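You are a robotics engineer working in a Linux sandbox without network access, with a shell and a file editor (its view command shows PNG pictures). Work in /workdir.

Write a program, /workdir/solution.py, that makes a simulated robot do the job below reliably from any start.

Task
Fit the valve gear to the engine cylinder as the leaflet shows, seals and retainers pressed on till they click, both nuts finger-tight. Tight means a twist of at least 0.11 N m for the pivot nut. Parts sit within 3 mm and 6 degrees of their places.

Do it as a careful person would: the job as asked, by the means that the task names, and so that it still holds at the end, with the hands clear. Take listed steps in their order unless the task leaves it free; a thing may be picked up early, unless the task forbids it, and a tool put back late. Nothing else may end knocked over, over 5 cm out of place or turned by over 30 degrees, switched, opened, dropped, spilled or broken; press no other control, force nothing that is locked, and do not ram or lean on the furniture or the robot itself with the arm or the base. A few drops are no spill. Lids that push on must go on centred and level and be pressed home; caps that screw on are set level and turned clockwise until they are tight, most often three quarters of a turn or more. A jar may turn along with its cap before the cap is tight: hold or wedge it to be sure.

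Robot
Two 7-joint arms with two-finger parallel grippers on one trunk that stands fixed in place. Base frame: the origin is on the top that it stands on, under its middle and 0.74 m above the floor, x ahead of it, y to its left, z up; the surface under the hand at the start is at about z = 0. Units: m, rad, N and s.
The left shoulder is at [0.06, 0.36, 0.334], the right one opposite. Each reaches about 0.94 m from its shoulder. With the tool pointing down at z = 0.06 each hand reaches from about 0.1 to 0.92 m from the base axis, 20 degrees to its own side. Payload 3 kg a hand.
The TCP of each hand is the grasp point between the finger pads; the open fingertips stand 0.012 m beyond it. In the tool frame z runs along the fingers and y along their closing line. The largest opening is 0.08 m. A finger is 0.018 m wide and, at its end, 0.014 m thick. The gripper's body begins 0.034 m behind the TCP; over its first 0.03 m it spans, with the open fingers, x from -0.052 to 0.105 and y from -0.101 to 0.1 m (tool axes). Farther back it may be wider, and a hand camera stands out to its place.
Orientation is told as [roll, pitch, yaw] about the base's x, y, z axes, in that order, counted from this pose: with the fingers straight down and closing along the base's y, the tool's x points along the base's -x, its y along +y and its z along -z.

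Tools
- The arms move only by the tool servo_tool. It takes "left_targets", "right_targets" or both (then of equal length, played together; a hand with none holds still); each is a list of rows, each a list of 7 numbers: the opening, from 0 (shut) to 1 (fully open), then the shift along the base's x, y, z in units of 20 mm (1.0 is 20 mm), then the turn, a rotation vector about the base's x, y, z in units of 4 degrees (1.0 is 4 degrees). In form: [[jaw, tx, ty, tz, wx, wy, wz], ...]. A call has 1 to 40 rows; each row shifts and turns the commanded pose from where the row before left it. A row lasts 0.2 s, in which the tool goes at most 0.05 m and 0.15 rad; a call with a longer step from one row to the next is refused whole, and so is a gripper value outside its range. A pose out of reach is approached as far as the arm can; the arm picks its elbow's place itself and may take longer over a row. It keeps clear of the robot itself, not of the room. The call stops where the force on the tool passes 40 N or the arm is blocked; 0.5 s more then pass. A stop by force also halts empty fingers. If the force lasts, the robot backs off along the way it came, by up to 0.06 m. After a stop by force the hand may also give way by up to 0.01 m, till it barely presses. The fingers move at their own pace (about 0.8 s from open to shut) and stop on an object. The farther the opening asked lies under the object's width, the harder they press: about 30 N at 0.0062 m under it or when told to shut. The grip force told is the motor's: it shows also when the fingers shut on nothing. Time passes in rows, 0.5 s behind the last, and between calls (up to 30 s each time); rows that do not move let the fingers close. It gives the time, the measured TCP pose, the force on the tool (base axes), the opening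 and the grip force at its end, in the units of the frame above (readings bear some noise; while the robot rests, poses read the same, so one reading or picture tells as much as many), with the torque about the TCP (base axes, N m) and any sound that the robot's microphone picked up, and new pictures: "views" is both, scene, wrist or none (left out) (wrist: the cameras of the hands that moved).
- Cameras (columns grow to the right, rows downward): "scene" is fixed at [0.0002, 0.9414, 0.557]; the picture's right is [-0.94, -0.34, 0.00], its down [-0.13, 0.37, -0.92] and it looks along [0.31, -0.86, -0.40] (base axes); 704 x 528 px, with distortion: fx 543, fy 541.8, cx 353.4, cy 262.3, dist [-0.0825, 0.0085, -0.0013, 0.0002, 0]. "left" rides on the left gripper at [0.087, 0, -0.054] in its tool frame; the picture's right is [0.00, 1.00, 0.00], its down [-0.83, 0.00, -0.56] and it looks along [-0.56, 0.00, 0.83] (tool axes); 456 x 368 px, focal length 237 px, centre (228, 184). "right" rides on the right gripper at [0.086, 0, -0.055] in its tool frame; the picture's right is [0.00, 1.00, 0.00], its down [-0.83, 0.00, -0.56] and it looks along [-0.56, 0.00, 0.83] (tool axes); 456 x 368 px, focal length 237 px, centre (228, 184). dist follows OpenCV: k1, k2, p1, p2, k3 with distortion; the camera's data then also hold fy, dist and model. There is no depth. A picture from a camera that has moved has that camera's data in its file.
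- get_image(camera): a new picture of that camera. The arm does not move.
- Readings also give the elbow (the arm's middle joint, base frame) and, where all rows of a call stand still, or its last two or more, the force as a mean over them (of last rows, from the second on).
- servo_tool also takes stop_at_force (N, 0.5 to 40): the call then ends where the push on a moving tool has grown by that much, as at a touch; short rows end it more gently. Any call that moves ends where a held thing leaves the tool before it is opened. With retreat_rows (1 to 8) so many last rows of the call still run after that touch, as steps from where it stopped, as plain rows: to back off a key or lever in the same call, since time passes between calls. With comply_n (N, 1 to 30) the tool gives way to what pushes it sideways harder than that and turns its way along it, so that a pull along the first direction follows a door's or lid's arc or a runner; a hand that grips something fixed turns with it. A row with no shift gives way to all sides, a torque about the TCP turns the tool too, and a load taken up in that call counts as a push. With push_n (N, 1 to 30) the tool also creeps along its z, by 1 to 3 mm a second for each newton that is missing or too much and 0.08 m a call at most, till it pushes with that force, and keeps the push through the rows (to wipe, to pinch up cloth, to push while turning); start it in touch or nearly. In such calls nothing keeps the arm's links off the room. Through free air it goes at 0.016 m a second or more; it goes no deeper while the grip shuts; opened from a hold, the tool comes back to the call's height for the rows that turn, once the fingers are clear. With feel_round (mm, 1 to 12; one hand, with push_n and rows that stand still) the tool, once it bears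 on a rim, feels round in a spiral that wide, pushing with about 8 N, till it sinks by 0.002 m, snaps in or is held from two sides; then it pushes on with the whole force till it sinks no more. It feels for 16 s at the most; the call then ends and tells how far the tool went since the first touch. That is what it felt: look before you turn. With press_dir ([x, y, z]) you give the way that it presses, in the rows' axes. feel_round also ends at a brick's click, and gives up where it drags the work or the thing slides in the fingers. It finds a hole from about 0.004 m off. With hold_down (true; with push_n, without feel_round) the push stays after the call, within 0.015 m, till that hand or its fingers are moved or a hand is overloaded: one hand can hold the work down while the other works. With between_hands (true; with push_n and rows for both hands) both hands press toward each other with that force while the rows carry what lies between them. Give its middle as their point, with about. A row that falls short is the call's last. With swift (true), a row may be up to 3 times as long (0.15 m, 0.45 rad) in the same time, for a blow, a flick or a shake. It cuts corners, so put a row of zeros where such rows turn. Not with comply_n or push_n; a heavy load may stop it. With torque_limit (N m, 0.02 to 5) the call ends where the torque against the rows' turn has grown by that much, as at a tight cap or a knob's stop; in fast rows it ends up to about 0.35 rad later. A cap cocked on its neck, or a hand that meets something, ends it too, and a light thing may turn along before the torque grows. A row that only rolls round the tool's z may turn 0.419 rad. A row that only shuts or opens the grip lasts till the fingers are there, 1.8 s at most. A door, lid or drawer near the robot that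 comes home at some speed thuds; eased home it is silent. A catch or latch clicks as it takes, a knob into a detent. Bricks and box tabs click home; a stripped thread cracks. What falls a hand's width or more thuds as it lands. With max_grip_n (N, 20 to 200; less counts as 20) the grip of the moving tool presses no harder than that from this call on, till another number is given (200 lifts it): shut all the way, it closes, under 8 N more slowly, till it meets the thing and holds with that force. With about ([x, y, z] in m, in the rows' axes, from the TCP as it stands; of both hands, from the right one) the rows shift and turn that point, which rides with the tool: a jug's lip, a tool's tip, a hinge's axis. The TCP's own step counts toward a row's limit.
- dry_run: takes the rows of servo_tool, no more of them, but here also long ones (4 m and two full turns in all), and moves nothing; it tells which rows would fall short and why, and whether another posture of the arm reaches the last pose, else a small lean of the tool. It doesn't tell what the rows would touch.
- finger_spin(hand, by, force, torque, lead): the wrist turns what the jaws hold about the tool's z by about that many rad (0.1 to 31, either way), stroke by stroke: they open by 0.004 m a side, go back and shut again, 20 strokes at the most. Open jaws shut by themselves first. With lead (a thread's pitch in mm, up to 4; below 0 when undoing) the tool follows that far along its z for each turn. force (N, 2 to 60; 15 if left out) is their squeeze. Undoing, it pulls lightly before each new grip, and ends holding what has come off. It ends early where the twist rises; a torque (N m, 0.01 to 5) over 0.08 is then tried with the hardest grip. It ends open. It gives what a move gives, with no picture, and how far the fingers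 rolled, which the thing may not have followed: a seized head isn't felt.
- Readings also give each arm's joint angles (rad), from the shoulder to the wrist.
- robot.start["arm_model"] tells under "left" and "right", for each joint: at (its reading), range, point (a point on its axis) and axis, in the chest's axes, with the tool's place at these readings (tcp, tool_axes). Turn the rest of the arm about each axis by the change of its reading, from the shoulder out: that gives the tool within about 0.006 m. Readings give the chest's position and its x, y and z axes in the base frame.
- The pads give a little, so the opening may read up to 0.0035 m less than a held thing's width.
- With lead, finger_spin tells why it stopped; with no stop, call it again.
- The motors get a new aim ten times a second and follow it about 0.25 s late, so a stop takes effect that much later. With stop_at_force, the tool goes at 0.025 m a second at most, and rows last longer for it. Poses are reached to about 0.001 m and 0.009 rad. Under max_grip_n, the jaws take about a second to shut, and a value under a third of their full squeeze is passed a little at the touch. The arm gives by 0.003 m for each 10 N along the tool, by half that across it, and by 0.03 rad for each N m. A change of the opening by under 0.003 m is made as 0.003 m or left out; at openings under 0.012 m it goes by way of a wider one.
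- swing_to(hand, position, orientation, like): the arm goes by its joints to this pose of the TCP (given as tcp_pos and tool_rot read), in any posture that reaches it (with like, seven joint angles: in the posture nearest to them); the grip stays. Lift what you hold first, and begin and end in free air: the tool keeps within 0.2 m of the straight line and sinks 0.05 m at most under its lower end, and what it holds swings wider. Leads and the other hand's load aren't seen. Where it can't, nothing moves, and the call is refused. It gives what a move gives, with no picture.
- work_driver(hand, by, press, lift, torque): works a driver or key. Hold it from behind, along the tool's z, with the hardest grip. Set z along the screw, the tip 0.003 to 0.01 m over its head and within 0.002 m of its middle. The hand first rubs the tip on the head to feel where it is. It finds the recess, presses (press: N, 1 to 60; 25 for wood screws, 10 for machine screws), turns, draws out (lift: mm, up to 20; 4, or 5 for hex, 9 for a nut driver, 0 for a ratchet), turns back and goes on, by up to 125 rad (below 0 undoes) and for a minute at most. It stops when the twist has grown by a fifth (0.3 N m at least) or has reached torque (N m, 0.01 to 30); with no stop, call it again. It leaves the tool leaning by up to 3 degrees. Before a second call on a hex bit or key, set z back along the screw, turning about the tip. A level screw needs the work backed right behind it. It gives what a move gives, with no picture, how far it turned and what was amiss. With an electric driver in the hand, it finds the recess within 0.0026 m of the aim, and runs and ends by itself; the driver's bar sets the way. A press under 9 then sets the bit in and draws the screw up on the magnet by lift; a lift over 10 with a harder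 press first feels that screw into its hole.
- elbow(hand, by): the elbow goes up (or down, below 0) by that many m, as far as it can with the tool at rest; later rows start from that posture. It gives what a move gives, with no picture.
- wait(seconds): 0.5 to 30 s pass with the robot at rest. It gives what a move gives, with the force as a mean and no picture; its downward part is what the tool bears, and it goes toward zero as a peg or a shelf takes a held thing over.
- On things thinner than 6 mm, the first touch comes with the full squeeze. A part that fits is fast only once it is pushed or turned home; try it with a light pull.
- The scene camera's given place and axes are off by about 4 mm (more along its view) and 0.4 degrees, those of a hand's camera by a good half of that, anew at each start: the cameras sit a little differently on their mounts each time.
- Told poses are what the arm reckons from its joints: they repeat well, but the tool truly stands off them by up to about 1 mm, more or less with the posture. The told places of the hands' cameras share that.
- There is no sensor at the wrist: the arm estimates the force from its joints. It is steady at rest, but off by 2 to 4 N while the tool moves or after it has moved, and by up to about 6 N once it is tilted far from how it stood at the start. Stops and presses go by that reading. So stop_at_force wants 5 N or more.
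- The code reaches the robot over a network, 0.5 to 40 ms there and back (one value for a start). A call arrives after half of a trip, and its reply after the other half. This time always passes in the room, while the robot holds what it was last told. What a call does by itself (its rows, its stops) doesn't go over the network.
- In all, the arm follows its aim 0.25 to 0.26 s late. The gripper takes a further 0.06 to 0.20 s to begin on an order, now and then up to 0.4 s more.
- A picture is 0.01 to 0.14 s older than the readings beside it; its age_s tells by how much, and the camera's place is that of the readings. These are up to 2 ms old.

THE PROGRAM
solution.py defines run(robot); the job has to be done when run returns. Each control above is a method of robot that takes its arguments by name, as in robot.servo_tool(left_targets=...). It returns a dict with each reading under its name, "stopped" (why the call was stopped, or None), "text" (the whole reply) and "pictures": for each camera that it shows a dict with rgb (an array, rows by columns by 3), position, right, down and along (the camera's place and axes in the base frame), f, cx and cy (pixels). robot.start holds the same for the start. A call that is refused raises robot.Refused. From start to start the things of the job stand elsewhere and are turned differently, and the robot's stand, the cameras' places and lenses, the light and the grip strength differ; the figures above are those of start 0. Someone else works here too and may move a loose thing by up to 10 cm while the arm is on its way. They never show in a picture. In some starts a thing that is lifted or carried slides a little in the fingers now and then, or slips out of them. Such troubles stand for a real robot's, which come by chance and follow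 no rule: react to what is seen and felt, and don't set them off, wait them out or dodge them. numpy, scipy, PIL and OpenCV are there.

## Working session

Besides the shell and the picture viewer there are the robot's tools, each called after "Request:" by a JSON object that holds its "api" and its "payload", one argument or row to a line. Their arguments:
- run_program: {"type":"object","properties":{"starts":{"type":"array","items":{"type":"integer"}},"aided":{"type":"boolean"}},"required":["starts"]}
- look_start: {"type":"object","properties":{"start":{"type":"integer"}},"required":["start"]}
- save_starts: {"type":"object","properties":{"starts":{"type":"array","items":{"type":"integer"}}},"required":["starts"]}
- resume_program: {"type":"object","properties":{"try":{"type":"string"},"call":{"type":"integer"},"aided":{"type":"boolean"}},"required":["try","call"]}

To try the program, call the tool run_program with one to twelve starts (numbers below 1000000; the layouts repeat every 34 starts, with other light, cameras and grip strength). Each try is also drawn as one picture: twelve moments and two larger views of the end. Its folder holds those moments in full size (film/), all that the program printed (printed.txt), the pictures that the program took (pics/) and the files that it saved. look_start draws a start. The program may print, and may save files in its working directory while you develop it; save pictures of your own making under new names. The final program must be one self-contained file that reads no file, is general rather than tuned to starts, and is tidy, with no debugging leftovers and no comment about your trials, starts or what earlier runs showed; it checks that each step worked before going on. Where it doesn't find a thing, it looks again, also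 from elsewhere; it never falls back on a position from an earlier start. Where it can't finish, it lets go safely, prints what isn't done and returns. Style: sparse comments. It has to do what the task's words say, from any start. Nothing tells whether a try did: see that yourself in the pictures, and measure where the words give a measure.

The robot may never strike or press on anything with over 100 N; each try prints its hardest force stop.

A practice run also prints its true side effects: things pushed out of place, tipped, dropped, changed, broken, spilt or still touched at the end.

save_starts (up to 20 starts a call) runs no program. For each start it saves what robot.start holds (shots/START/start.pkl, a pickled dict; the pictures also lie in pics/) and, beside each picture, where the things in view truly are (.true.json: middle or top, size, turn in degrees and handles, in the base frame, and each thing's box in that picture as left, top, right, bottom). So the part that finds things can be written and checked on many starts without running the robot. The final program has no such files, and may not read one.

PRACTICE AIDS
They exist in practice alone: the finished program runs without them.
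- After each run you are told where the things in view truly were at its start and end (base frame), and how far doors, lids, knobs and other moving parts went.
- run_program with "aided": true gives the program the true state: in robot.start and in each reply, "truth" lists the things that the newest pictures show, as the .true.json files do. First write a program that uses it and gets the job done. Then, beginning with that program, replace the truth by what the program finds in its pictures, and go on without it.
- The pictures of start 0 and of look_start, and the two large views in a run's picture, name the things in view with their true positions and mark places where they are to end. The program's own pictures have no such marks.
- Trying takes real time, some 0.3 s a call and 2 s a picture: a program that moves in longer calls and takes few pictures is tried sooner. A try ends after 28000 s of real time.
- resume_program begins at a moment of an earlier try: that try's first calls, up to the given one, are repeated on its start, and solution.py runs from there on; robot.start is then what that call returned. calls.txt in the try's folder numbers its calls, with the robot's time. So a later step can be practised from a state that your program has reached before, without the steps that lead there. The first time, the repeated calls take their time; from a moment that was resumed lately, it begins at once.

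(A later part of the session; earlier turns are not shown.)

```bash
cd /workdir && cat src/30_view.py src/35_body.py src/37_parts.py
```

```text
class View:
    """One picture of a hand's camera."""

    def __init__(self, picture, arm):
        self.arm, self.opening = arm, arm.opening
        self.told = camera_pose(picture)
        self.tool = self.told @ arm.mount.inverse()
        self.rgb = picture["rgb"].astype(np.float32)
        self.size = np.array(self.rgb.shape[1::-1])
        self.focal = np.array([picture["f"], picture.get("fy", picture["f"])])
        self.centre = np.array([picture["cx"], picture["cy"]]) - 0.5
        if picture.get("dist") is not None:
            lens = np.c_[np.r_[np.diag(self.focal), [[0, 0]]], np.r_[self.centre, 1]]
            self.rgb = cv2.undistort(self.rgb, lens, np.array(picture["dist"], float))
        self.smooth = cv2.GaussianBlur(self.rgb, (0, 0), 0.6)
        self.clear = np.ones(self.rgb.shape[:2], np.float32)
        for side in (1, -1):
            for piece in FINGER:
                self.cover(self.tool((piece + (0, self.opening / 2, 0)) * (1, side, 1)))

    @property
    def camera(self):
        return self.told @ self.arm.fix

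    def pixels(self, local):
        return self.centre + self.focal * local[..., :2] / np.maximum(local[..., 2:], 1e-3)

    def project(self, points):
        return self.pixels(self.camera.inverse()(points))

    def on_plane(self, pixels, z):
        camera = self.camera
        flat = (np.asarray(pixels) - self.centre) / self.focal
        rays = np.concatenate([flat, np.ones_like(flat[..., :1])], -1) @ camera.R.T
        return camera.p + rays * ((z - camera.p[2]) / np.minimum(rays[..., 2:], -1e-3))

    def cover(self, corners, mask=None, margin=3):
        """Marks what lies behind a convex solid as out of sight."""
        mask = self.clear if mask is None else mask
        hull = cv2.convexHull(np.clip(self.project(corners), -5000, 5000).round().astype(np.int32))
        cv2.fillConvexPoly(mask, hull, 0)
        cv2.polylines(mask, [hull], True, 0, 2 * margin)

    def sees(self, pixels, mask=None):
        inside = np.all((pixels > 3) & (pixels < self.size - 4), -1)
        return inside & (sample(self.clear if mask is None else mask, pixels) > 0.99)

    def trace(self, rows, placed):
        """Pixels and outward normals of edge rows; placed is the thing in the camera's frame."""
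        pixels = self.pixels(placed(rows[:, :3]))
        along = unit(self.pixels(placed(rows[:, :3] + 1e-4 * rows[:, 3:6])) - pixels)
        normals = np.c_[along[:, 1], -along[:, 0]]
        outward = self.pixels(placed(rows[:, :3] + 1e-4 * rows[:, 6:9])) - pixels
        return pixels, normals * np.where(np.sum(normals * outward, 1) < 0, -1, 1)[:, None]

    def nearest_edges(self, pixels, normals, signs, reach):
        """Offsets along the normals to the likeliest edge within reach, with weights."""
        steps = np.arange(-reach - 1.5, reach + 1.6, 0.5)
        lines = pixels[:, None] + normals[:, None] * steps[:, None]
        along = np.c_[normals[:, 1], -normals[:, 0]][:, None]
        profile = sum(sample(self.smooth, lines + k * along) for k in (-0.8, 0, 0.8)) / 3
        slope = profile[:, 2:] - profile[:, :-2]
        strength = np.where(signs[:, None] == 0, norm(slope) / np.sqrt(3),
                            np.maximum(signs[:, None] * slope.mean(-1), 0))
        before, middle, after = strength[:, :-2], strength[:, 1:-1], strength[:, 2:]
        steps = steps[2:-2]
        peaks = (middle >= before) & (middle > after)
        merit = peaks * middle / (middle + 12) * np.exp(-0.7 * (steps / reach) ** 2)
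        best = np.arange(len(pixels)), merit.argmax(1)
        bend = np.minimum(before[best] - 2 * middle[best] + after[best], -1e-6)
        offset = steps[best[1]] + 0.5 * np.clip(0.5 * (before[best] - after[best]) / bend, -1, 1)
        return offset, peaks[best] * middle[best] ** 2 / (middle[best] ** 2 + 5 ** 2)


def camera_pose(picture):
    axes = np.c_[picture["right"], picture["down"], picture["along"]]
    return Pose(picture["position"], Rotation.from_matrix(axes).as_matrix())


def sample(image, pixels):
    flat = np.clip(np.asarray(pixels, np.float32).reshape(-1, 2), -1e4, 1e4)
    padded = np.zeros((-(-max(len(flat), 1) // 512) * 512, 2), np.float32)
    padded[:len(flat)] = flat
    values = cv2.remap(image, padded.reshape(-1, 512, 2), None, cv2.INTER_LINEAR,
                       borderMode=cv2.BORDER_REPLICATE)
    values = values.reshape(-1, *image.shape[2:])[:len(flat)]
    return values.reshape(*np.shape(pixels)[:-1], *image.shape[2:])


def fit_edges(shape, views, place, guess, spread, reaches=(5, 3, 2, 1.5, 1.5), held=False,
              prior=None):
    """Moves a shape till its edges lie on those of the pictures.

    place(values, view) is the shape's pose in that camera's frame; spread is how far the values
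    may be off the prior. Gives the values and the share of edges met in each picture.
    """
    values, spread = np.array(guess, float), np.array(spread, float)
    prior = values.copy() if prior is None else np.array(prior, float)
    for reach in reaches:
        matches = []
        for view in views:
            placed = place(values, view)
            rows = shape.edges(placed.inverse().p)
            pixels, normals = view.trace(rows, placed)
            seen = view.sees(pixels, np.ones_like(view.clear) if held else None)
            rows, pixels, normals = rows[seen], pixels[seen], normals[seen]
            offset, weight = view.nearest_edges(pixels, normals, rows[:, 9], reach)
            matches.append((view, rows[:, :3], normals, np.sum(pixels * normals, 1) + offset, weight))

        def misses(trial):
            return [np.sum(view.pixels(place(trial, view)(points)) * normals, 1) - target
                    for view, points, normals, target, _ in matches]

        weights = np.concatenate([match[4] for match in matches])
        error = np.concatenate(misses(values))
        slopes = np.column_stack([(np.concatenate(misses(values + 1e-3 * step)) - error) / 1e-3
                                  for step in np.diag(spread)])
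        change = np.zeros(len(values))
        for _ in range(5):
            trust = weights / (1 + ((error + slopes @ change) / (0.3 * reach)) ** 2) ** 2
            change = -np.linalg.solve(slopes.T @ (trust[:, None] * slopes) + np.eye(len(values)),
                                      slopes.T @ (trust * error) + (values - prior) / spread)
        values += change * spread
    support = [np.sum(match[4] * (np.abs(miss) < 0.8)) / max(len(miss), 20)
               for match, miss in zip(matches, misses(values))]
    return values, np.array(support)




def balls(points, radius):
    points = np.reshape(points, (-1, 3))
    return np.c_[points, np.broadcast_to(radius, len(points))]


def chain(start, end, radius, pitch):
    return balls(np.linspace(start, end, int(norm(np.subtract(end, start)) / pitch) + 2), radius)


def crate(low, high, pitch=8):
    """Balls over the sides and the top of a box that is given in mm."""
    low, high = np.array(low) * MM, np.array(high) * MM
    ticks = [np.linspace(a, b, int((b - a) / MM / pitch) + 2) for a, b in zip(low, high)]
    points = np.stack(np.meshgrid(*ticks), -1).reshape(-1, 3)
    return balls(points[np.any(points == high, 1) | np.any(points[:, :2] == low[:2], 1)], MM)


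def moved(solid, pose):
    return np.c_[pose(solid[:, :3]), solid[:, 3]]


# Rounded boxes in the tool's frame (mm): the core's low corner, its high corner and the rounding.
FINGER_BOXES = np.array([(-8, 1, -6, 8, 13, 11, 1), (-8, 9, -14, 8, 19, -6, 2),
                         (-9, 12, -24, 9, 25, -16, 2), (-9, 6, -40, 9, 25, -27, 2)]) * MM
HAND_BOXES = np.array([(-14, -98, -107, 14, 98, -38, 5), (-17, 0, -107, 17, 92, -75, 5),
                       (-20, -50, -107, 20, 50, -66, 6), (-51, -17, -80, 0, 17, -46, 1),
                       (94, 0, -66, 94, 0, -66, 18.5), (55, 0, -82, 78, 0, -76, 7),
                       (25, 0, -93, 55, 0, -86, 7), (0, 0, -260, 0, 0, -125, 44),
                       (-16, 0, -146, 16, 82, -130, 12)]) * MM


@functools.lru_cache(64)
def hand_boxes(opening):
    finger = FINGER_BOXES + np.array([0, 1, 0, 0, 1, 0, 0]) * opening / 2
    boxes = np.r_[finger, finger * (1, -1, 1, 1, -1, 1, 1), HAND_BOXES]
    return (boxes[:, :3] + boxes[:, 3:6]) / 2, np.abs(boxes[:, 3:6] - boxes[:, :3]) / 2, boxes[:, 6]


def hand_gap(tool, opening, solid):
    """The least distance from a hand to the balls, up to 0.03 m."""
    local = (solid[:, :3] - tool.p) @ tool.R
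    near = np.all(np.abs(local - (0.03, 0, -0.145)) < (0.115, 0.135, 0.19) + solid[:, 3:], 1)
    middles, halves, rounding = hand_boxes(opening)
    beyond = np.maximum(np.abs(local[near, None] - middles) - halves, 0)
    gaps = np.sqrt(np.einsum("ijk,ijk->ij", beyond, beyond)) - rounding - solid[near, 3:]
    return gaps.min(initial=0.03)


def hand_depth(axes, opening):
    """How far the fingers, and how far the rest of the hand, reach down below the TCP."""
    middles, halves, rounding = hand_boxes(opening)
    depths = halves @ np.abs(axes[2]) - middles @ axes[2] + rounding
    return depths[:8].max(), depths[8:].max()


class Body:
    """The kinematics of one arm."""

    def __init__(self, start, name, tool):
        model = start["arm_model"][name]
        chest = Pose(start["chest position"], np.transpose(start["chest axes"]))
        self.at, self.tool = np.array(model["at"]), tool
        self.low, self.high = np.transpose(model["range"])
        self.points, self.axes = chest(model["point"]), np.array(model["axis"]) @ chest.R.T
        self.crosses = np.array([np.cross(np.eye(3), axis) for axis in unit(self.axes)])
        self.shoulder = self.points[1]
        foot = self.shoulder * (1, 1, 0)
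        self.stand = np.r_[chain(foot, foot + 0.26 * UP, 0.066, 0.015),
                           chain(foot, foot + 0.08 * UP, 0.101, 0.01),
                           chain(foot, foot - (0.08, 0, 0), 0.101, 0.02)]

    def forward(self, joints):
        """The tool's pose, with a point on each joint's axis and that axis."""
        angles = (joints - self.at)[:, None, None]
        turns = np.eye(3) + np.sin(angles) * self.crosses \
            + (1 - np.cos(angles)) * (self.crosses @ self.crosses)
        shift, axes, points, lines = np.zeros(3), np.eye(3), [], []
        for point, line, rotation in zip(self.points, self.axes, turns):
            points.append(shift + axes @ point)
            lines.append(axes @ line)
            axes = axes @ rotation
            shift = points[-1] - axes @ point
        return Pose(shift, axes) @ self.tool, np.array(points), np.array(lines)

    def slack(self, joints):
        return np.minimum(joints - self.low, self.high - joints)

    def solve(self, goal, joints, ease=0.0, rounds=12):
        """Joint angles for the pose, or None; ease draws them away from their ends."""
        for count in range(rounds):
            tool, points, lines = self.forward(joints)
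            error = np.r_[goal.p - tool.p, 0.3 * turn_of(goal.R @ tool.R.T)]
            easing = ease if count < rounds - 8 else 0.0
            if not easing and norm(error) < 0.001:
                return joints
            slopes = np.c_[np.cross(lines, tool.p - points), 0.3 * lines].T
            inverse = slopes.T @ np.linalg.inv(slopes @ slopes.T + 2e-4 * np.eye(6))
            wish = easing * ((0.3 / (joints - self.low + 0.1)) ** 2
                             - (0.3 / (self.high - joints + 0.1)) ** 2
                             - joints * (0, 0, 0.1, 0, 0.1, 0, 0))
            change = inverse @ error
            if easing:
                idle = np.linalg.svd(slopes)[2][6]
                change += idle * np.clip(idle @ wish, -0.15, 0.15)
            change *= min(1, 0.5 / max(np.abs(change).max(), 1e-9))
            joints = np.clip(joints + change, self.low + 0.02, self.high - 0.02)
        return None

    def postures(self, goal):
        """Postures for the pose: with the elbow up, then with it swung out to either side."""
        offset = goal.p - self.shoulder
        for seed in ((0, -0.2, 0, 2.2, 0, 1.2, 0), (1.1, -1.1, -1.45, 2.85, -1.3, 1.1, 0),
                     (-1.1, -1.1, 1.45, 2.85, 1.3, 1.1, 0)):
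            joints = np.array(seed)
            joints[0] += np.arctan2(offset[1], offset[0]) * np.sign(self.axes[0, 2])
            tool, _, lines = self.forward(joints)
            middle = (self.low[6] + self.high[6]) / 2
            joints[6] = middle + wrap((goal.yaw - tool.yaw) * np.sign(lines[6, 2]) - middle)
            joints = self.solve(goal, np.clip(joints, self.low, self.high), 0.7, 20)
            if joints is not None:
                yield joints

    def route(self, poses, solid):
        """A posture at the first pose from which the arm gets through them all, and its strain."""
        best = None, np.inf
        for joints in self.postures(poses[-1]):
            slack = 0.3
            for pose in poses[::-1]:
                joints = self.solve(pose, joints)
                if joints is None or self.links_gap(joints, solid) < 0.005:
                    break
                slack = min(slack, self.slack(joints).min())
            else:
                strain = (0.3 - slack) / 0.3 + 0.2 * abs(joints[2])
                if slack > 0.04 and strain < best[1]:
                    best = joints, strain
            if best[1] < 0.3:
                break
        return best

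    def forearm(self, points, lines):
        wrist, side = points[4], lines[5]
        back = lines[4] * np.sign(lines[4] @ (points[3] - wrist))
        return np.r_[chain(wrist - 0.005 * side, wrist + 0.075 * side, 0.053, 0.025),
                     chain(wrist + 0.075 * side, wrist + 0.06 * side + 0.2 * back, 0.04, 0.03),
                     chain(wrist, wrist + 0.2 * back, 0.045, 0.03),
                     chain(wrist + 0.2 * back, wrist + 0.31 * back, 0.06, 0.03),
                     chain(points[3] - 0.06 * lines[3], points[3] + 0.06 * lines[3], 0.062, 0.03)]

    def upper_arm(self, points, lines):
        return np.r_[chain(points[1] - 0.07 * lines[1], points[1] + 0.07 * lines[1], 0.06, 0.025),
                     chain(points[1], points[2], 0.062, 0.03)]

    def solid(self, joints):
        tool, points, lines = self.forward(joints)
        hand = np.r_[chain((0, -0.075, -0.075), (0, 0.075, -0.075), 0.06, 0.035),
                     balls([(0.09, 0, -0.07), (0, -0.04, -0.01), (0, 0.04, -0.01)], 0.035),
                     chain((0, 0, -0.15), (0, 0, -0.26), 0.055, 0.04)]
        return np.r_[self.stand, self.upper_arm(points, lines), self.forearm(points, lines),
                     moved(hand, tool)]

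    def links_gap(self, joints, solid):
        """The least distance from the forearm to the balls, or from the hand to the shoulder."""
        tool, points, lines = self.forward(joints)
        links = self.forearm(points, lines)
        solid = solid[solid[:, 2] + solid[:, 3] > np.min(links[:, 2] - links[:, 3]) - 0.03]
        gaps = cdist(links[:, :3], solid[:, :3]) - links[:, 3:] - solid[:, 3]
        return gaps.min(initial=hand_gap(tool, WIDEST, self.upper_arm(points, lines)))


class Kind:
    """A sort of part, with its foot at the origin. Sizes are given in mm.

    It is gripped with the TCP at hold above its foot, and goes on the post at seat: its foot meets
    the post at the height entry and ends at the height rest. It looks the same after a turn by
    period (0: after any turn), and can be fitted with the hand leaning by any of leans.
    """

    def __init__(self, name, shape, solid, size, hold, seat, entry, rest, period=0.0, leans=(0.0,)):
        self.name, self.shape, self.solid, self.period, self.leans = name, shape, solid, period, leans
        self.width, self.height = np.array(size) * MM
        self.hold, self.seat, self.entry, self.rest = np.array([hold, seat, entry, rest]) * MM

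    def place(self, side, height=None):
        return Pose((self.seat, side * MM, self.rest if height is None else height))


def column(radius, height):
    return chain((0, 0, radius * MM / 2), (0, 0, (height - 0.7 * radius) * MM), radius * MM, 0.004)


def seal_shape():
    shape = Shape().ring(0, 0, 11, 6.2).ring(0, 0, 11, 3.5).ring(0, 0, 6, 6.2).ring(0, 0, 0, 7.25)
    return shape.wall(0, 0, 1, 5, 7.3).wall(0, 0, 7.5, 10, 6.2).post(0, 0, 0, 6, 7.3).post(0, 0, 0, 11, 6.2)


def spring_shape():
    shape = Shape().ring(0, 0, 31.7, 11.7).ring(0, 0, 1.9, 11.7, 1).wall(0, 0, 3, 30, 11.6, 1)
    return shape.post(0, 0, 0, 31.7, 11.7)


def retainer_shape():
    shape = Shape().ring(0, 0, 8.9, 12.5).ring(0, 0, 8.9, 3.5, 1).ring(0, 0, 4.8, 12.5)
    return shape.wall(0, 0, 5.5, 8, 12.5).post(0, 0, 4.8, 8.9, 12.5)


def rod_shape():
    shape = Shape().wall(0, 0, 2, 127, 3, pitch=4).ring(0, 0, 129, 3).ring(0, 0, 0, 3)
    return shape.post(0, 0, 0, 129, 3)


def rocker_shape():
    half = [(32.7, 3), (31, 5), (10, 9.05), (-29, 9.05), (-32.2, 7.8), (-33.3, 5)]
    top = half + [(x, -y) for x, y in half[::-1]]
    shape = Shape().outline(top, 11.8, pitch=2.5).ring(0, 0, 12, 4.15, 1).ring(-25, 0, 12, 6.05)
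    return shape.prism(top, 8, 11.8)


def nut_shape():
    corners = [(9.1 * np.cos(angle), 9.1 * np.sin(angle)) for angle in np.radians(range(0, 360, 60))]
    shape = Shape().outline(corners, 16, pitch=2).ring(0, 0, 16, 4.15, 1).ring(0, 0, 1.1, 7.7, 1)
    for corner in corners:
        shape.line((*corner, 5), (*corner, 15), pitch=3)
    return shape.prism(corners, 4, 16).post(0, 0, 1.1, 5, 7.7)


ANY_LEAN = (0.0, 0.25, -0.3, 0.5)
SEAL = Kind("seal", seal_shape(), column(7.5, 11), (15, 11), 13, VALVE, 151, 111)
SPRING = Kind("spring", spring_shape(), column(12.5, 33), (24, 33), 32, VALVE, 151, 105)
RETAINER = Kind("retainer", retainer_shape(), crate((-9, -9, 0), (9, 9, 6), 4) + (0, 0, 0, 0.003),
                (25, 9), 14, VALVE, 151, 134.5)
ROD = Kind("push rod", rod_shape(), column(3, 129), (6, 129), 122, HOLE, DECK, 20, leans=ANY_LEAN)
ROCKER = Kind("rocker arm", rocker_shape(), crate((-32, -8, 0), (32, 8, 13), 5), (18, 15), 15, STUD,
              167, 142.5, 2 * np.pi)
NUT = Kind("nut", nut_shape(), column(9, 16), (16, 16), 21, STUD, 167, 154, np.pi / 3)
KINDS = SEAL, SPRING, RETAINER, ROD, ROCKER, NUT

ENGINE_SOLID = np.vstack(
    [crate((-65, -70, 0), (65, 70, 11)), crate((-48, -49, 11), (48, 49, 110)),
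     crate((-20, -57, 20), (58, 57, 97))]
    + [chain((x * MM, y * MM, 0.105), (x * MM, y * MM, top * MM), radius * MM, 0.004)
       for y in SIDES for x, top, radius in ((STUD, 148, 5.4), (STUD, 163, 4), (VALVE, 148, 3.3))])
HOLDER_SOLID = crate((-29, -45, 0), (29, 45, 41))
# The leaflet's frame stands at the middle of its foot line, with x toward its back.
LEAFLET_SOLID = np.vstack([chain((0.577 * z, -0.215, z), (0.577 * z, 0.215, z), 0.004, 0.012)
                           for z in np.linspace(0, 0.265, 26)]
                          + [chain((0, y, 0), (0.17, y, z), 0.004, 0.012)
                             for y in (-0.2, 0.2) for z in np.linspace(0, 0.25, 12)])
# Two huge balls stand for the wall behind the engine and for the shelf that juts out above it.
ROOM_SOLID = balls([(100.41, 0, 0.3), (60.39, 0, 80.6)], 100.0)
TRUNK_SOLID = np.r_[chain((0, 0, 0), (0, 0, 0.04), 0.047, 0.01), crate((-90, -28, 60), (62, 28, 95), 10),
                    chain((0, 0, 0.09), (-0.05, 0, 0.7), 0.03, 0.02)]


class Thing:
    def __init__(self, kind, pose, merit=1.0):
        self.kind, self.pose, self.merit = kind, pose, merit

    @property
    def solid(self):
        return moved(self.kind.solid, self.pose)

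    @property
    def middle(self):
        return self.pose((0, 0, self.kind.height / 2))
```

```bash
cd /workdir && cat src/40_arm.py src/45_sight.py src/50_plan.py
```

```text
# Folded out to the arm's own side, with the shoulder's bulge turned away from the work.
HOME = np.array([0.8, -0.45, -1.6, 1.95, -0.45, 1.2, -0.8])


class Arm:
    """One arm; fix corrects its camera's mount, and engine is where this arm finds the engine."""

    def __init__(self, robot, name):
        self.robot, self.name, self.jaw = robot, name, WIDEST
        self.fix, self.engine, self.load, self.heard = Pose(), None, None, ""
        self.read(robot.start)
        self.aim = self.pose
        self.mount = self.pose.inverse() @ camera_pose(robot.start["pictures"][name])
        self.body = Body(robot.start, name, self.pose)
        self.parked = self.body.solid(HOME)

    def read(self, reply):
        roll, pitch, yaw = reply[self.name + "_tool_rot"]
        self.pose = Pose(reply[self.name + "_tcp_pos"], attitude(yaw, pitch, roll))
        self.opening = reply[self.name + "_grip_width"]
        self.joints = np.array(reply[self.name + "_joint angles"])
        self.stopped = reply.get("stopped") or ""
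        self.heard += str(reply.get("heard", ""))
        return reply

    def check_load(self):
        if self.load and ("left the tool" in self.stopped or self.opening < 0.002):
            raise Trouble(f"the {self.load.kind.name} slipped out of the fingers")

    def rows(self, poses):
        return [[self.jaw / WIDEST, *((after.p - before.p) / 0.02).tolist(),
                 *(turn_of(after.R @ before.R.T) / np.radians(4)).tolist()]
                for before, after in zip([self.aim, *poses], poses)]

    def reaches(self, poses):
        return "short" not in self.robot.dry_run(**{self.name + "_targets": self.rows(poses)})["text"]

    def play(self, poses, **options):
        """Takes one row to each of the poses; tells whether the arm went through them all."""
        for first in range(0, len(poses), 40):
            batch = poses[first:first + 40]
            reply = self.read(self.robot.servo_tool(**{self.name + "_targets": self.rows(batch)}, **options))
            cut_short = self.stopped or "out of reach" in reply["text"]
            if "row's line" in self.stopped:
                way = unit(batch[-1].p - self.aim.p)
                self.aim = self.aim.shifted(way * (way @ (self.pose.p - self.aim.p)))
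            else:
                self.aim = self.pose if cut_short or "push_n" in options else batch[-1]
            self.check_load()
            if cut_short:
                return False
        return True

    def move(self, *targets, step=0.04, **options):
        poses = [self.aim]
        for target in targets:
            poses += between(poses[-1], target, step)
        return self.play(poses[1:], **options)

    def go(self, *targets, **options):
        """A move that must not meet anything."""
        if not self.move(*targets, **options) or norm(self.pose.p - self.aim.p) > 0.005:
            raise Trouble("the hand did not get through")

    def sink(self, depth, force, step=0.001):
        """Goes straight down; tells whether that force stopped it on the way."""
        return not self.move(self.aim.raised(-depth), step=step, stop_at_force=force)

    def swing(self, joints, pose=None):
        pose = pose or self.body.forward(joints)[0]
        angles = Rotation.from_matrix(pose.R @ FINGERS_DOWN).as_euler("xyz")
        self.read(self.robot.swing_to(hand=self.name, position=pose.p.tolist(),
                                      orientation=angles.tolist(), like=joints.tolist()))
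        self.aim = self.pose if self.stopped or norm(self.pose.p - pose.p) > 0.005 else pose
        self.check_load()
        if self.stopped:
            raise Trouble("the arm was stopped on its way")

    def settle(self, pose):
        """Comes down on the pose, anew till the arm sticks close enough to it."""
        aim = pose
        self.move(aim, step=0.005)
        for _ in range(5):
            miss = (pose.p - self.pose.p) * (1, 1, 0)
            if norm(miss) < 0.00035:
                break
            aim = aim.shifted(0.5 * miss)
            self.move(aim.raised(0.004), aim, step=0.002)

    def grip(self, width):
        self.jaw = float(np.clip(width, 0, WIDEST))
        self.play([self.aim])

    def let_go(self, room):
        load, self.load = self.load, None
        self.grip(self.opening + room)
        return load

    def look(self):
        return View(self.robot.get_image(camera=self.name)["pictures"][self.name], self)


def sight_thing(thing, views, sway=0.004):
    """The pose of a thing that stands on the bench, refined, and how well each picture bears it out."""
    start, kind = thing.pose, thing.kind

    def pose(values):
        return Pose(start.p + values[:3], turn(0, 0, values[3]) @ start.R)

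    spread = sway, sway, 0.001, 0.15 if kind.period else 1e-6
    fits = [fit_edges(kind.shape, views, lambda values, view: view.camera.inverse() @ pose(values),
                      (0, 0, 0, yaw), spread, (7, 5, 3, 2, 1.5, 1.5))
            for yaw in ((0, 0.35, -0.35) if kind is NUT else (0,))]
    values, support = max(fits, key=lambda fit: fit[1].sum())
    return pose(values), support


def sight_load(kind, held, view, spread):
    """The pose of a held part in the tool's frame, refined, and how well the picture bears it out."""
    camera = (view.arm.mount @ view.arm.fix).inverse()

    def pose(values):
        return Pose.step(values) @ held

    values, support = fit_edges(kind.shape, [view], lambda values, _: camera @ pose(values),
                                np.zeros(6), spread, held=True)
    return pose(values), support[0]


def sight_engine(engine, views, fitted):
    def pose(values):
        return engine.shifted(values)

    values, support = fit_edges(engine_shape(fitted), views,
                                lambda values, view: view.camera.inverse() @ pose(values),
                                np.zeros(3), [0.0006] * 3, (3, 2, 1.5, 1.5))
    return pose(values), support


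def calibrate(engine, views):
    """The camera's offset on its mount and the engine's pose, from several pictures of it."""
    values, support = fit_edges(
        ENGINE, views, lambda values, view: (view.told @ Pose.step(values)).inverse() @ Pose.flat(*values[6:]),
        np.r_[np.zeros(6), engine.p, engine.yaw], [0.003] * 3 + [0.005] * 5 + [0.003, 0.02],
        (10, 7, 5, 3, 2, 1.5, 1.5))
    return Pose.step(values), Pose.flat(*values[6:]), support


FREE_AIR = 0.18
LEAST_GAP = 0.002
NEAREST_ENGINE = 0.28


def crowding(gap):
    return 0.02 * (max(0.0, 0.012 - gap) / MM) ** 2


class Bench:
    """What is known of the things round the robot."""

    def __init__(self):
        self.engine = self.holder = self.leaflet = None
        self.loose, self.fitted = [], []

    def solid(self, but=None):
        pieces = [TRUNK_SOLID] + [thing.solid for thing in self.loose if thing is not but]
        pieces += [moved(kind.solid, self.engine @ kind.place(side)) for kind, side in self.fitted]
        room = Pose((self.engine.p[0] if self.engine else NEAREST_ENGINE, 0, 0))
        pieces += [moved(solid, pose) for solid, pose in (
            (ROOM_SOLID, room), (ENGINE_SOLID, self.engine), (HOLDER_SOLID, self.holder),
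            (LEAFLET_SOLID, self.leaflet)) if pose]
        return np.vstack(pieces)


class Grasp:
    """A way to take a thing; held is the thing in the tool's frame once the fingers are shut."""

    def __init__(self, thing, yaw, lean, hold, cost, skew=0.0, offset=(0.0, 0.0), width=None):
        self.width = width or thing.kind.width
        self.opening = round(min(self.width + 0.012 + 2 * abs(offset[1]) + 0.04 * abs(skew), WIDEST), 3)
        axes = attitude(yaw, lean)
        fingers, rest = hand_depth(axes, self.opening)
        height = max(hold - 0.012 + fingers, rest + 0.005 - thing.pose.p[2])
        turned = turn(0, 0, yaw + skew)
        self.tool = thing.pose @ Pose(turned @ (*offset, height), attitude(yaw + skew, lean))
        self.held = Pose((offset[0], 0, height), attitude(0, lean)).inverse()
        if thing.kind is ROCKER:
            self.held = self.held @ Pose.flat(0, 0, 0, -yaw)
        self.cost = cost + 2 * abs(lean) + 3 * abs(skew) + 40 * norm(np.array(offset))
        self.direct, self.arm, self.joints, self.path = False, None, None, None


def plain_grasps(thing):
    """Grasps in which the part can be fitted."""
    kind = thing.kind
    period = np.pi if kind is ROCKER else kind.period or np.pi / 12
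    for yaw, lean in itertools.product(np.arange(0, 6.28, period), kind.leans):
        yield Grasp(thing, yaw, lean, kind.hold, 0.0)


def awkward_grasps(thing, count=2500):
    """Grasps that serve to bring a part out of a tight place."""
    kind, chance = thing.kind, np.random.default_rng(1)
    for _ in range(count):
        yaw, lean, skew = chance.uniform(0, 2 * np.pi), chance.uniform(-0.55, 0.85), 0.0
        along, across = chance.uniform(-1, 1, 2) * (chance.random(2) < 0.6)
        width, reach = kind.width, 0.005
        if kind is ROCKER:
            quarter = chance.integers(4)
            yaw, skew = quarter * np.pi / 2, chance.uniform(-0.5, 0.5) * (0.3 if quarter % 2 else 1)
            width, reach = (0.066, 0.003) if quarter % 2 else (width, 0.022)
        elif kind is NUT:
            width = 0.018
        across *= max(WIDEST - 0.014 - width - 0.04 * abs(skew), 0) / 2
        yield Grasp(thing, yaw, lean, 0.0135 if across else kind.hold, 0.0, skew,
                    (along * reach, across), width)


def descent(tool, top, shift=(0.0, 0.0)):
    """Poses from the height top down to the tool's pose; higher up they stand off by the shift."""
    lifts = [lift for lift in (0.2, 0.14, 0.09, 0.06, 0.035, 0.015, 0.0) if tool.p[2] + lift < top - 0.02]
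    return [tool.shifted(np.r_[np.clip((lift - 0.035) / 0.12, 0, 1) * np.array(shift), lift])
            for lift in [top - tool.p[2]] + lifts]


def travel_height(kind=None):
    return FREE_AIR + 0.025 + max(kind.hold if kind else 0.0, 0.02)


class Planner:
    def __init__(self, bench, arms):
        self.bench, self.arms, self.barred = bench, arms, []

    def other(self, arm):
        return self.arms[1 - self.arms.index(arm)]

    def obstacles(self, arm, but=None):
        return np.r_[self.bench.solid(but), self.other(arm).parked]

    def leeway(self, arm, joints, solid):
        """How far the arm and its load keep off the things, and above the highest of them."""
        tool = arm.body.forward(joints)[0]
        gaps = [hand_gap(tool, WIDEST, solid), arm.body.links_gap(joints, solid),
                tool.p[2] - max(hand_depth(tool.R, WIDEST)) - FREE_AIR + 0.01]
        if arm.load:
            load = moved(arm.load.solid[::3], tool)
            gaps += [np.min(cdist(load[:, :3], solid[:, :3]) - load[:, 3:] - solid[:, 3]),
                     np.min(load[:, 2] - load[:, 3]) - FREE_AIR + 0.01]
        return min(gaps)

    def way(self, arm, start, end, solid, least, splits=2):
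        """Postures through which the arm swings freely to the end, or None."""
        first, last = arm.body.forward(start)[0].p, arm.body.forward(end)[0].p
        for share in (0.5, 0.25, 0.75, 0.12, 0.38, 0.62, 0.88, 0.05, 0.95):
            joints = start + share * (end - start)
            bulge = arm.body.forward(joints)[0].p - first - share * (last - first)
            if norm(bulge) > 0.15 or bulge[2] < -0.04 or self.leeway(arm, joints, solid) < least:
                break
        else:
            return [end]
        middle = (start + end) / 2
        bent = arm.body.forward(middle)[0]
        for lift, straight in itertools.product((0.01, 0.08, 0.16), (0.5, 1, 0, 1.4)) if splits else ():
            place = bent.p + straight * ((first + last) / 2 - bent.p)
            place[2] = (first[2] + last[2]) / 2 + lift
            via = arm.body.solve(Pose(place, bent.R), middle, rounds=30)
            if via is not None and self.leeway(arm, via, solid) > least + 0.005:
                there = self.way(arm, start, via, solid, least, splits - 1)
                onward = there and self.way(arm, via, end, solid, least, splits - 1)
                if onward:
                    return there + onward
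        return None

    def viewpoint(self, arms, target, ranges, yaws, leans):
        """The first of these ways to aim a camera at the target that is open: arm, path and posture."""
        engine = self.bench.engine and self.bench.engine.inverse()
        solids = {arm: self.obstacles(arm) for arm in arms}
        for distance, lean, yaw, arm in itertools.product(ranges, leans, yaws, arms):
            axes = attitude(yaw, lean)
            eye = target - distance * axes @ arm.mount.R[:, 2]
            tool = Pose(eye - axes @ arm.mount.p, axes)
            if engine and target[2] < 0.05 and ENGINE.hides(engine([target]), engine(eye))[0]:
                continue
            path = descent(tool, travel_height()) if tool.p[2] < travel_height() - 0.02 else [tool]
            joints, cost = self.route(arm, path, WIDEST, solids[arm])
            if cost < 1.0:
                return arm, path, joints
        return None

    def route(self, arm, poses, opening, solid):
        """The posture to start from and the cost of going through the poses."""
        if any(other is arm and norm(tool.p - poses[-1].p) + 0.1 * norm(turn_of(tool.R @ poses[-1].R.T)) < 0.015
               for other, tool in self.barred):
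            return None, np.inf
        near_hand, gap = np.r_[solid, arm.body.stand], np.inf
        for pose in poses[::-1]:
            gap = min(gap, hand_gap(pose, opening, near_hand))
            if gap < LEAST_GAP:
                return None, np.inf
        joints, strain = arm.body.route(poses, solid)
        return joints, strain + crowding(gap)

    def fitting(self, arm, kind, side, held):
        """The best turn of a held part on its post, with the posture above it and the cost."""
        solid, options = self.obstacles(arm), []
        for yaw in (0.0,) if kind is ROCKER else (0.0, np.pi):
            tool = self.bench.engine @ kind.place(side) @ Pose.flat(0, 0, 0, yaw) @ held.inverse()
            joints, cost = arm.body.route(descent(tool, travel_height(kind)), solid)
            if abs(tool.R[2, 0]) > 0.1 and hand_gap(tool, kind.width + 0.005, solid) < 0:
                cost = np.inf
            options.append((yaw, joints, cost + 0.6 * (tool.R[0, 0] > 0)))
        return min(options, key=lambda option: option[2])

    def roomy(self, thing, grasps):
        """The grasps that leave the hand room, each after the least that it can cost."""
        solid = np.vstack([self.bench.solid(thing)] + [arm.body.stand for arm in self.arms])
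        solid = solid[norm(solid[:, :3] - thing.middle) < 0.33 + solid[:, 3]]
        options = []
        for grasp in grasps:
            if hand_gap(grasp.tool, grasp.opening, solid[::9]) > LEAST_GAP:
                gap = hand_gap(grasp.tool, grasp.opening, solid)
                if gap > LEAST_GAP:
                    eye = grasp.tool.raised(0.035)(self.arms[0].mount.p)
                    local = self.bench.engine.inverse()
                    grasp.cost += 3 * ENGINE.hides(local([thing.middle]), local(eye))[0]
                    options.append((grasp.cost + crowding(gap) + 0.1 * grasp.tool.R[0, 0], grasp))
        return sorted(options, key=lambda option: option[0])

    def direct_grasp(self, thing, side, busy):
        """The cheapest grasp in which the arm can go on to fit the part, or None."""
        options = self.roomy(thing, plain_grasps(thing))
        best, least, fittings = None, 3.5, {}
        for arm in sorted(self.arms, key=lambda arm: arm is not busy):
            solid = self.obstacles(arm, thing)
            for bound, grasp in options:
                key = arm.name, *grasp.held.R.round(2).flat
                if key not in fittings:
                    fittings[key] = self.fitting(arm, thing.kind, side, grasp.held)[2]
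                extra = fittings[key] + 0.3 * (arm is not busy)
                if bound + extra + 0.3 < least:
                    path = descent(grasp.tool, travel_height(thing.kind))
                    joints, cost = self.route(arm, path, grasp.opening, solid)
                    if grasp.cost + cost + extra < least:
                        best, least = grasp, grasp.cost + cost + extra
                        best.direct, best.arm, best.joints, best.path = True, arm, joints, path
        return best

    def any_grasp(self, thing):
        """The cheapest grasp that gets the part out, or None."""
        options = self.roomy(thing, itertools.chain(plain_grasps(thing), awkward_grasps(thing)))
        base = min((arm.body.shoulder for arm in self.arms), key=lambda at: norm(at - thing.middle))
        outward = unit((thing.middle - base) * (1, 1, 0))
        shifts = [(0, 0)] + [(0.11 * turn(0, 0, angle) @ outward)[:2] for angle in (0, 0.9, -0.9)]
        solids = {arm: self.obstacles(arm, thing) for arm in self.arms}
        best, least = None, np.inf
        for bound, grasp in options[:30] + options[30::max(1, len(options) // 80)]:
            if bound + 0.5 > least:
                break
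            for arm, solid in solids.items():
                if self.route(arm, [grasp.tool], grasp.opening, solid)[0] is None:
                    continue
                for shift in shifts:
                    path = descent(grasp.tool, travel_height(thing.kind), shift)
                    joints, cost = self.route(arm, path, grasp.opening, solid)
                    cost += grasp.cost + 3 * np.hypot(*shift)
                    if cost < least:
                        best, least = grasp, cost
                        best.arm, best.joints, best.path = arm, joints, path
                    if cost < bound + 0.8:
                        break
        return best
```

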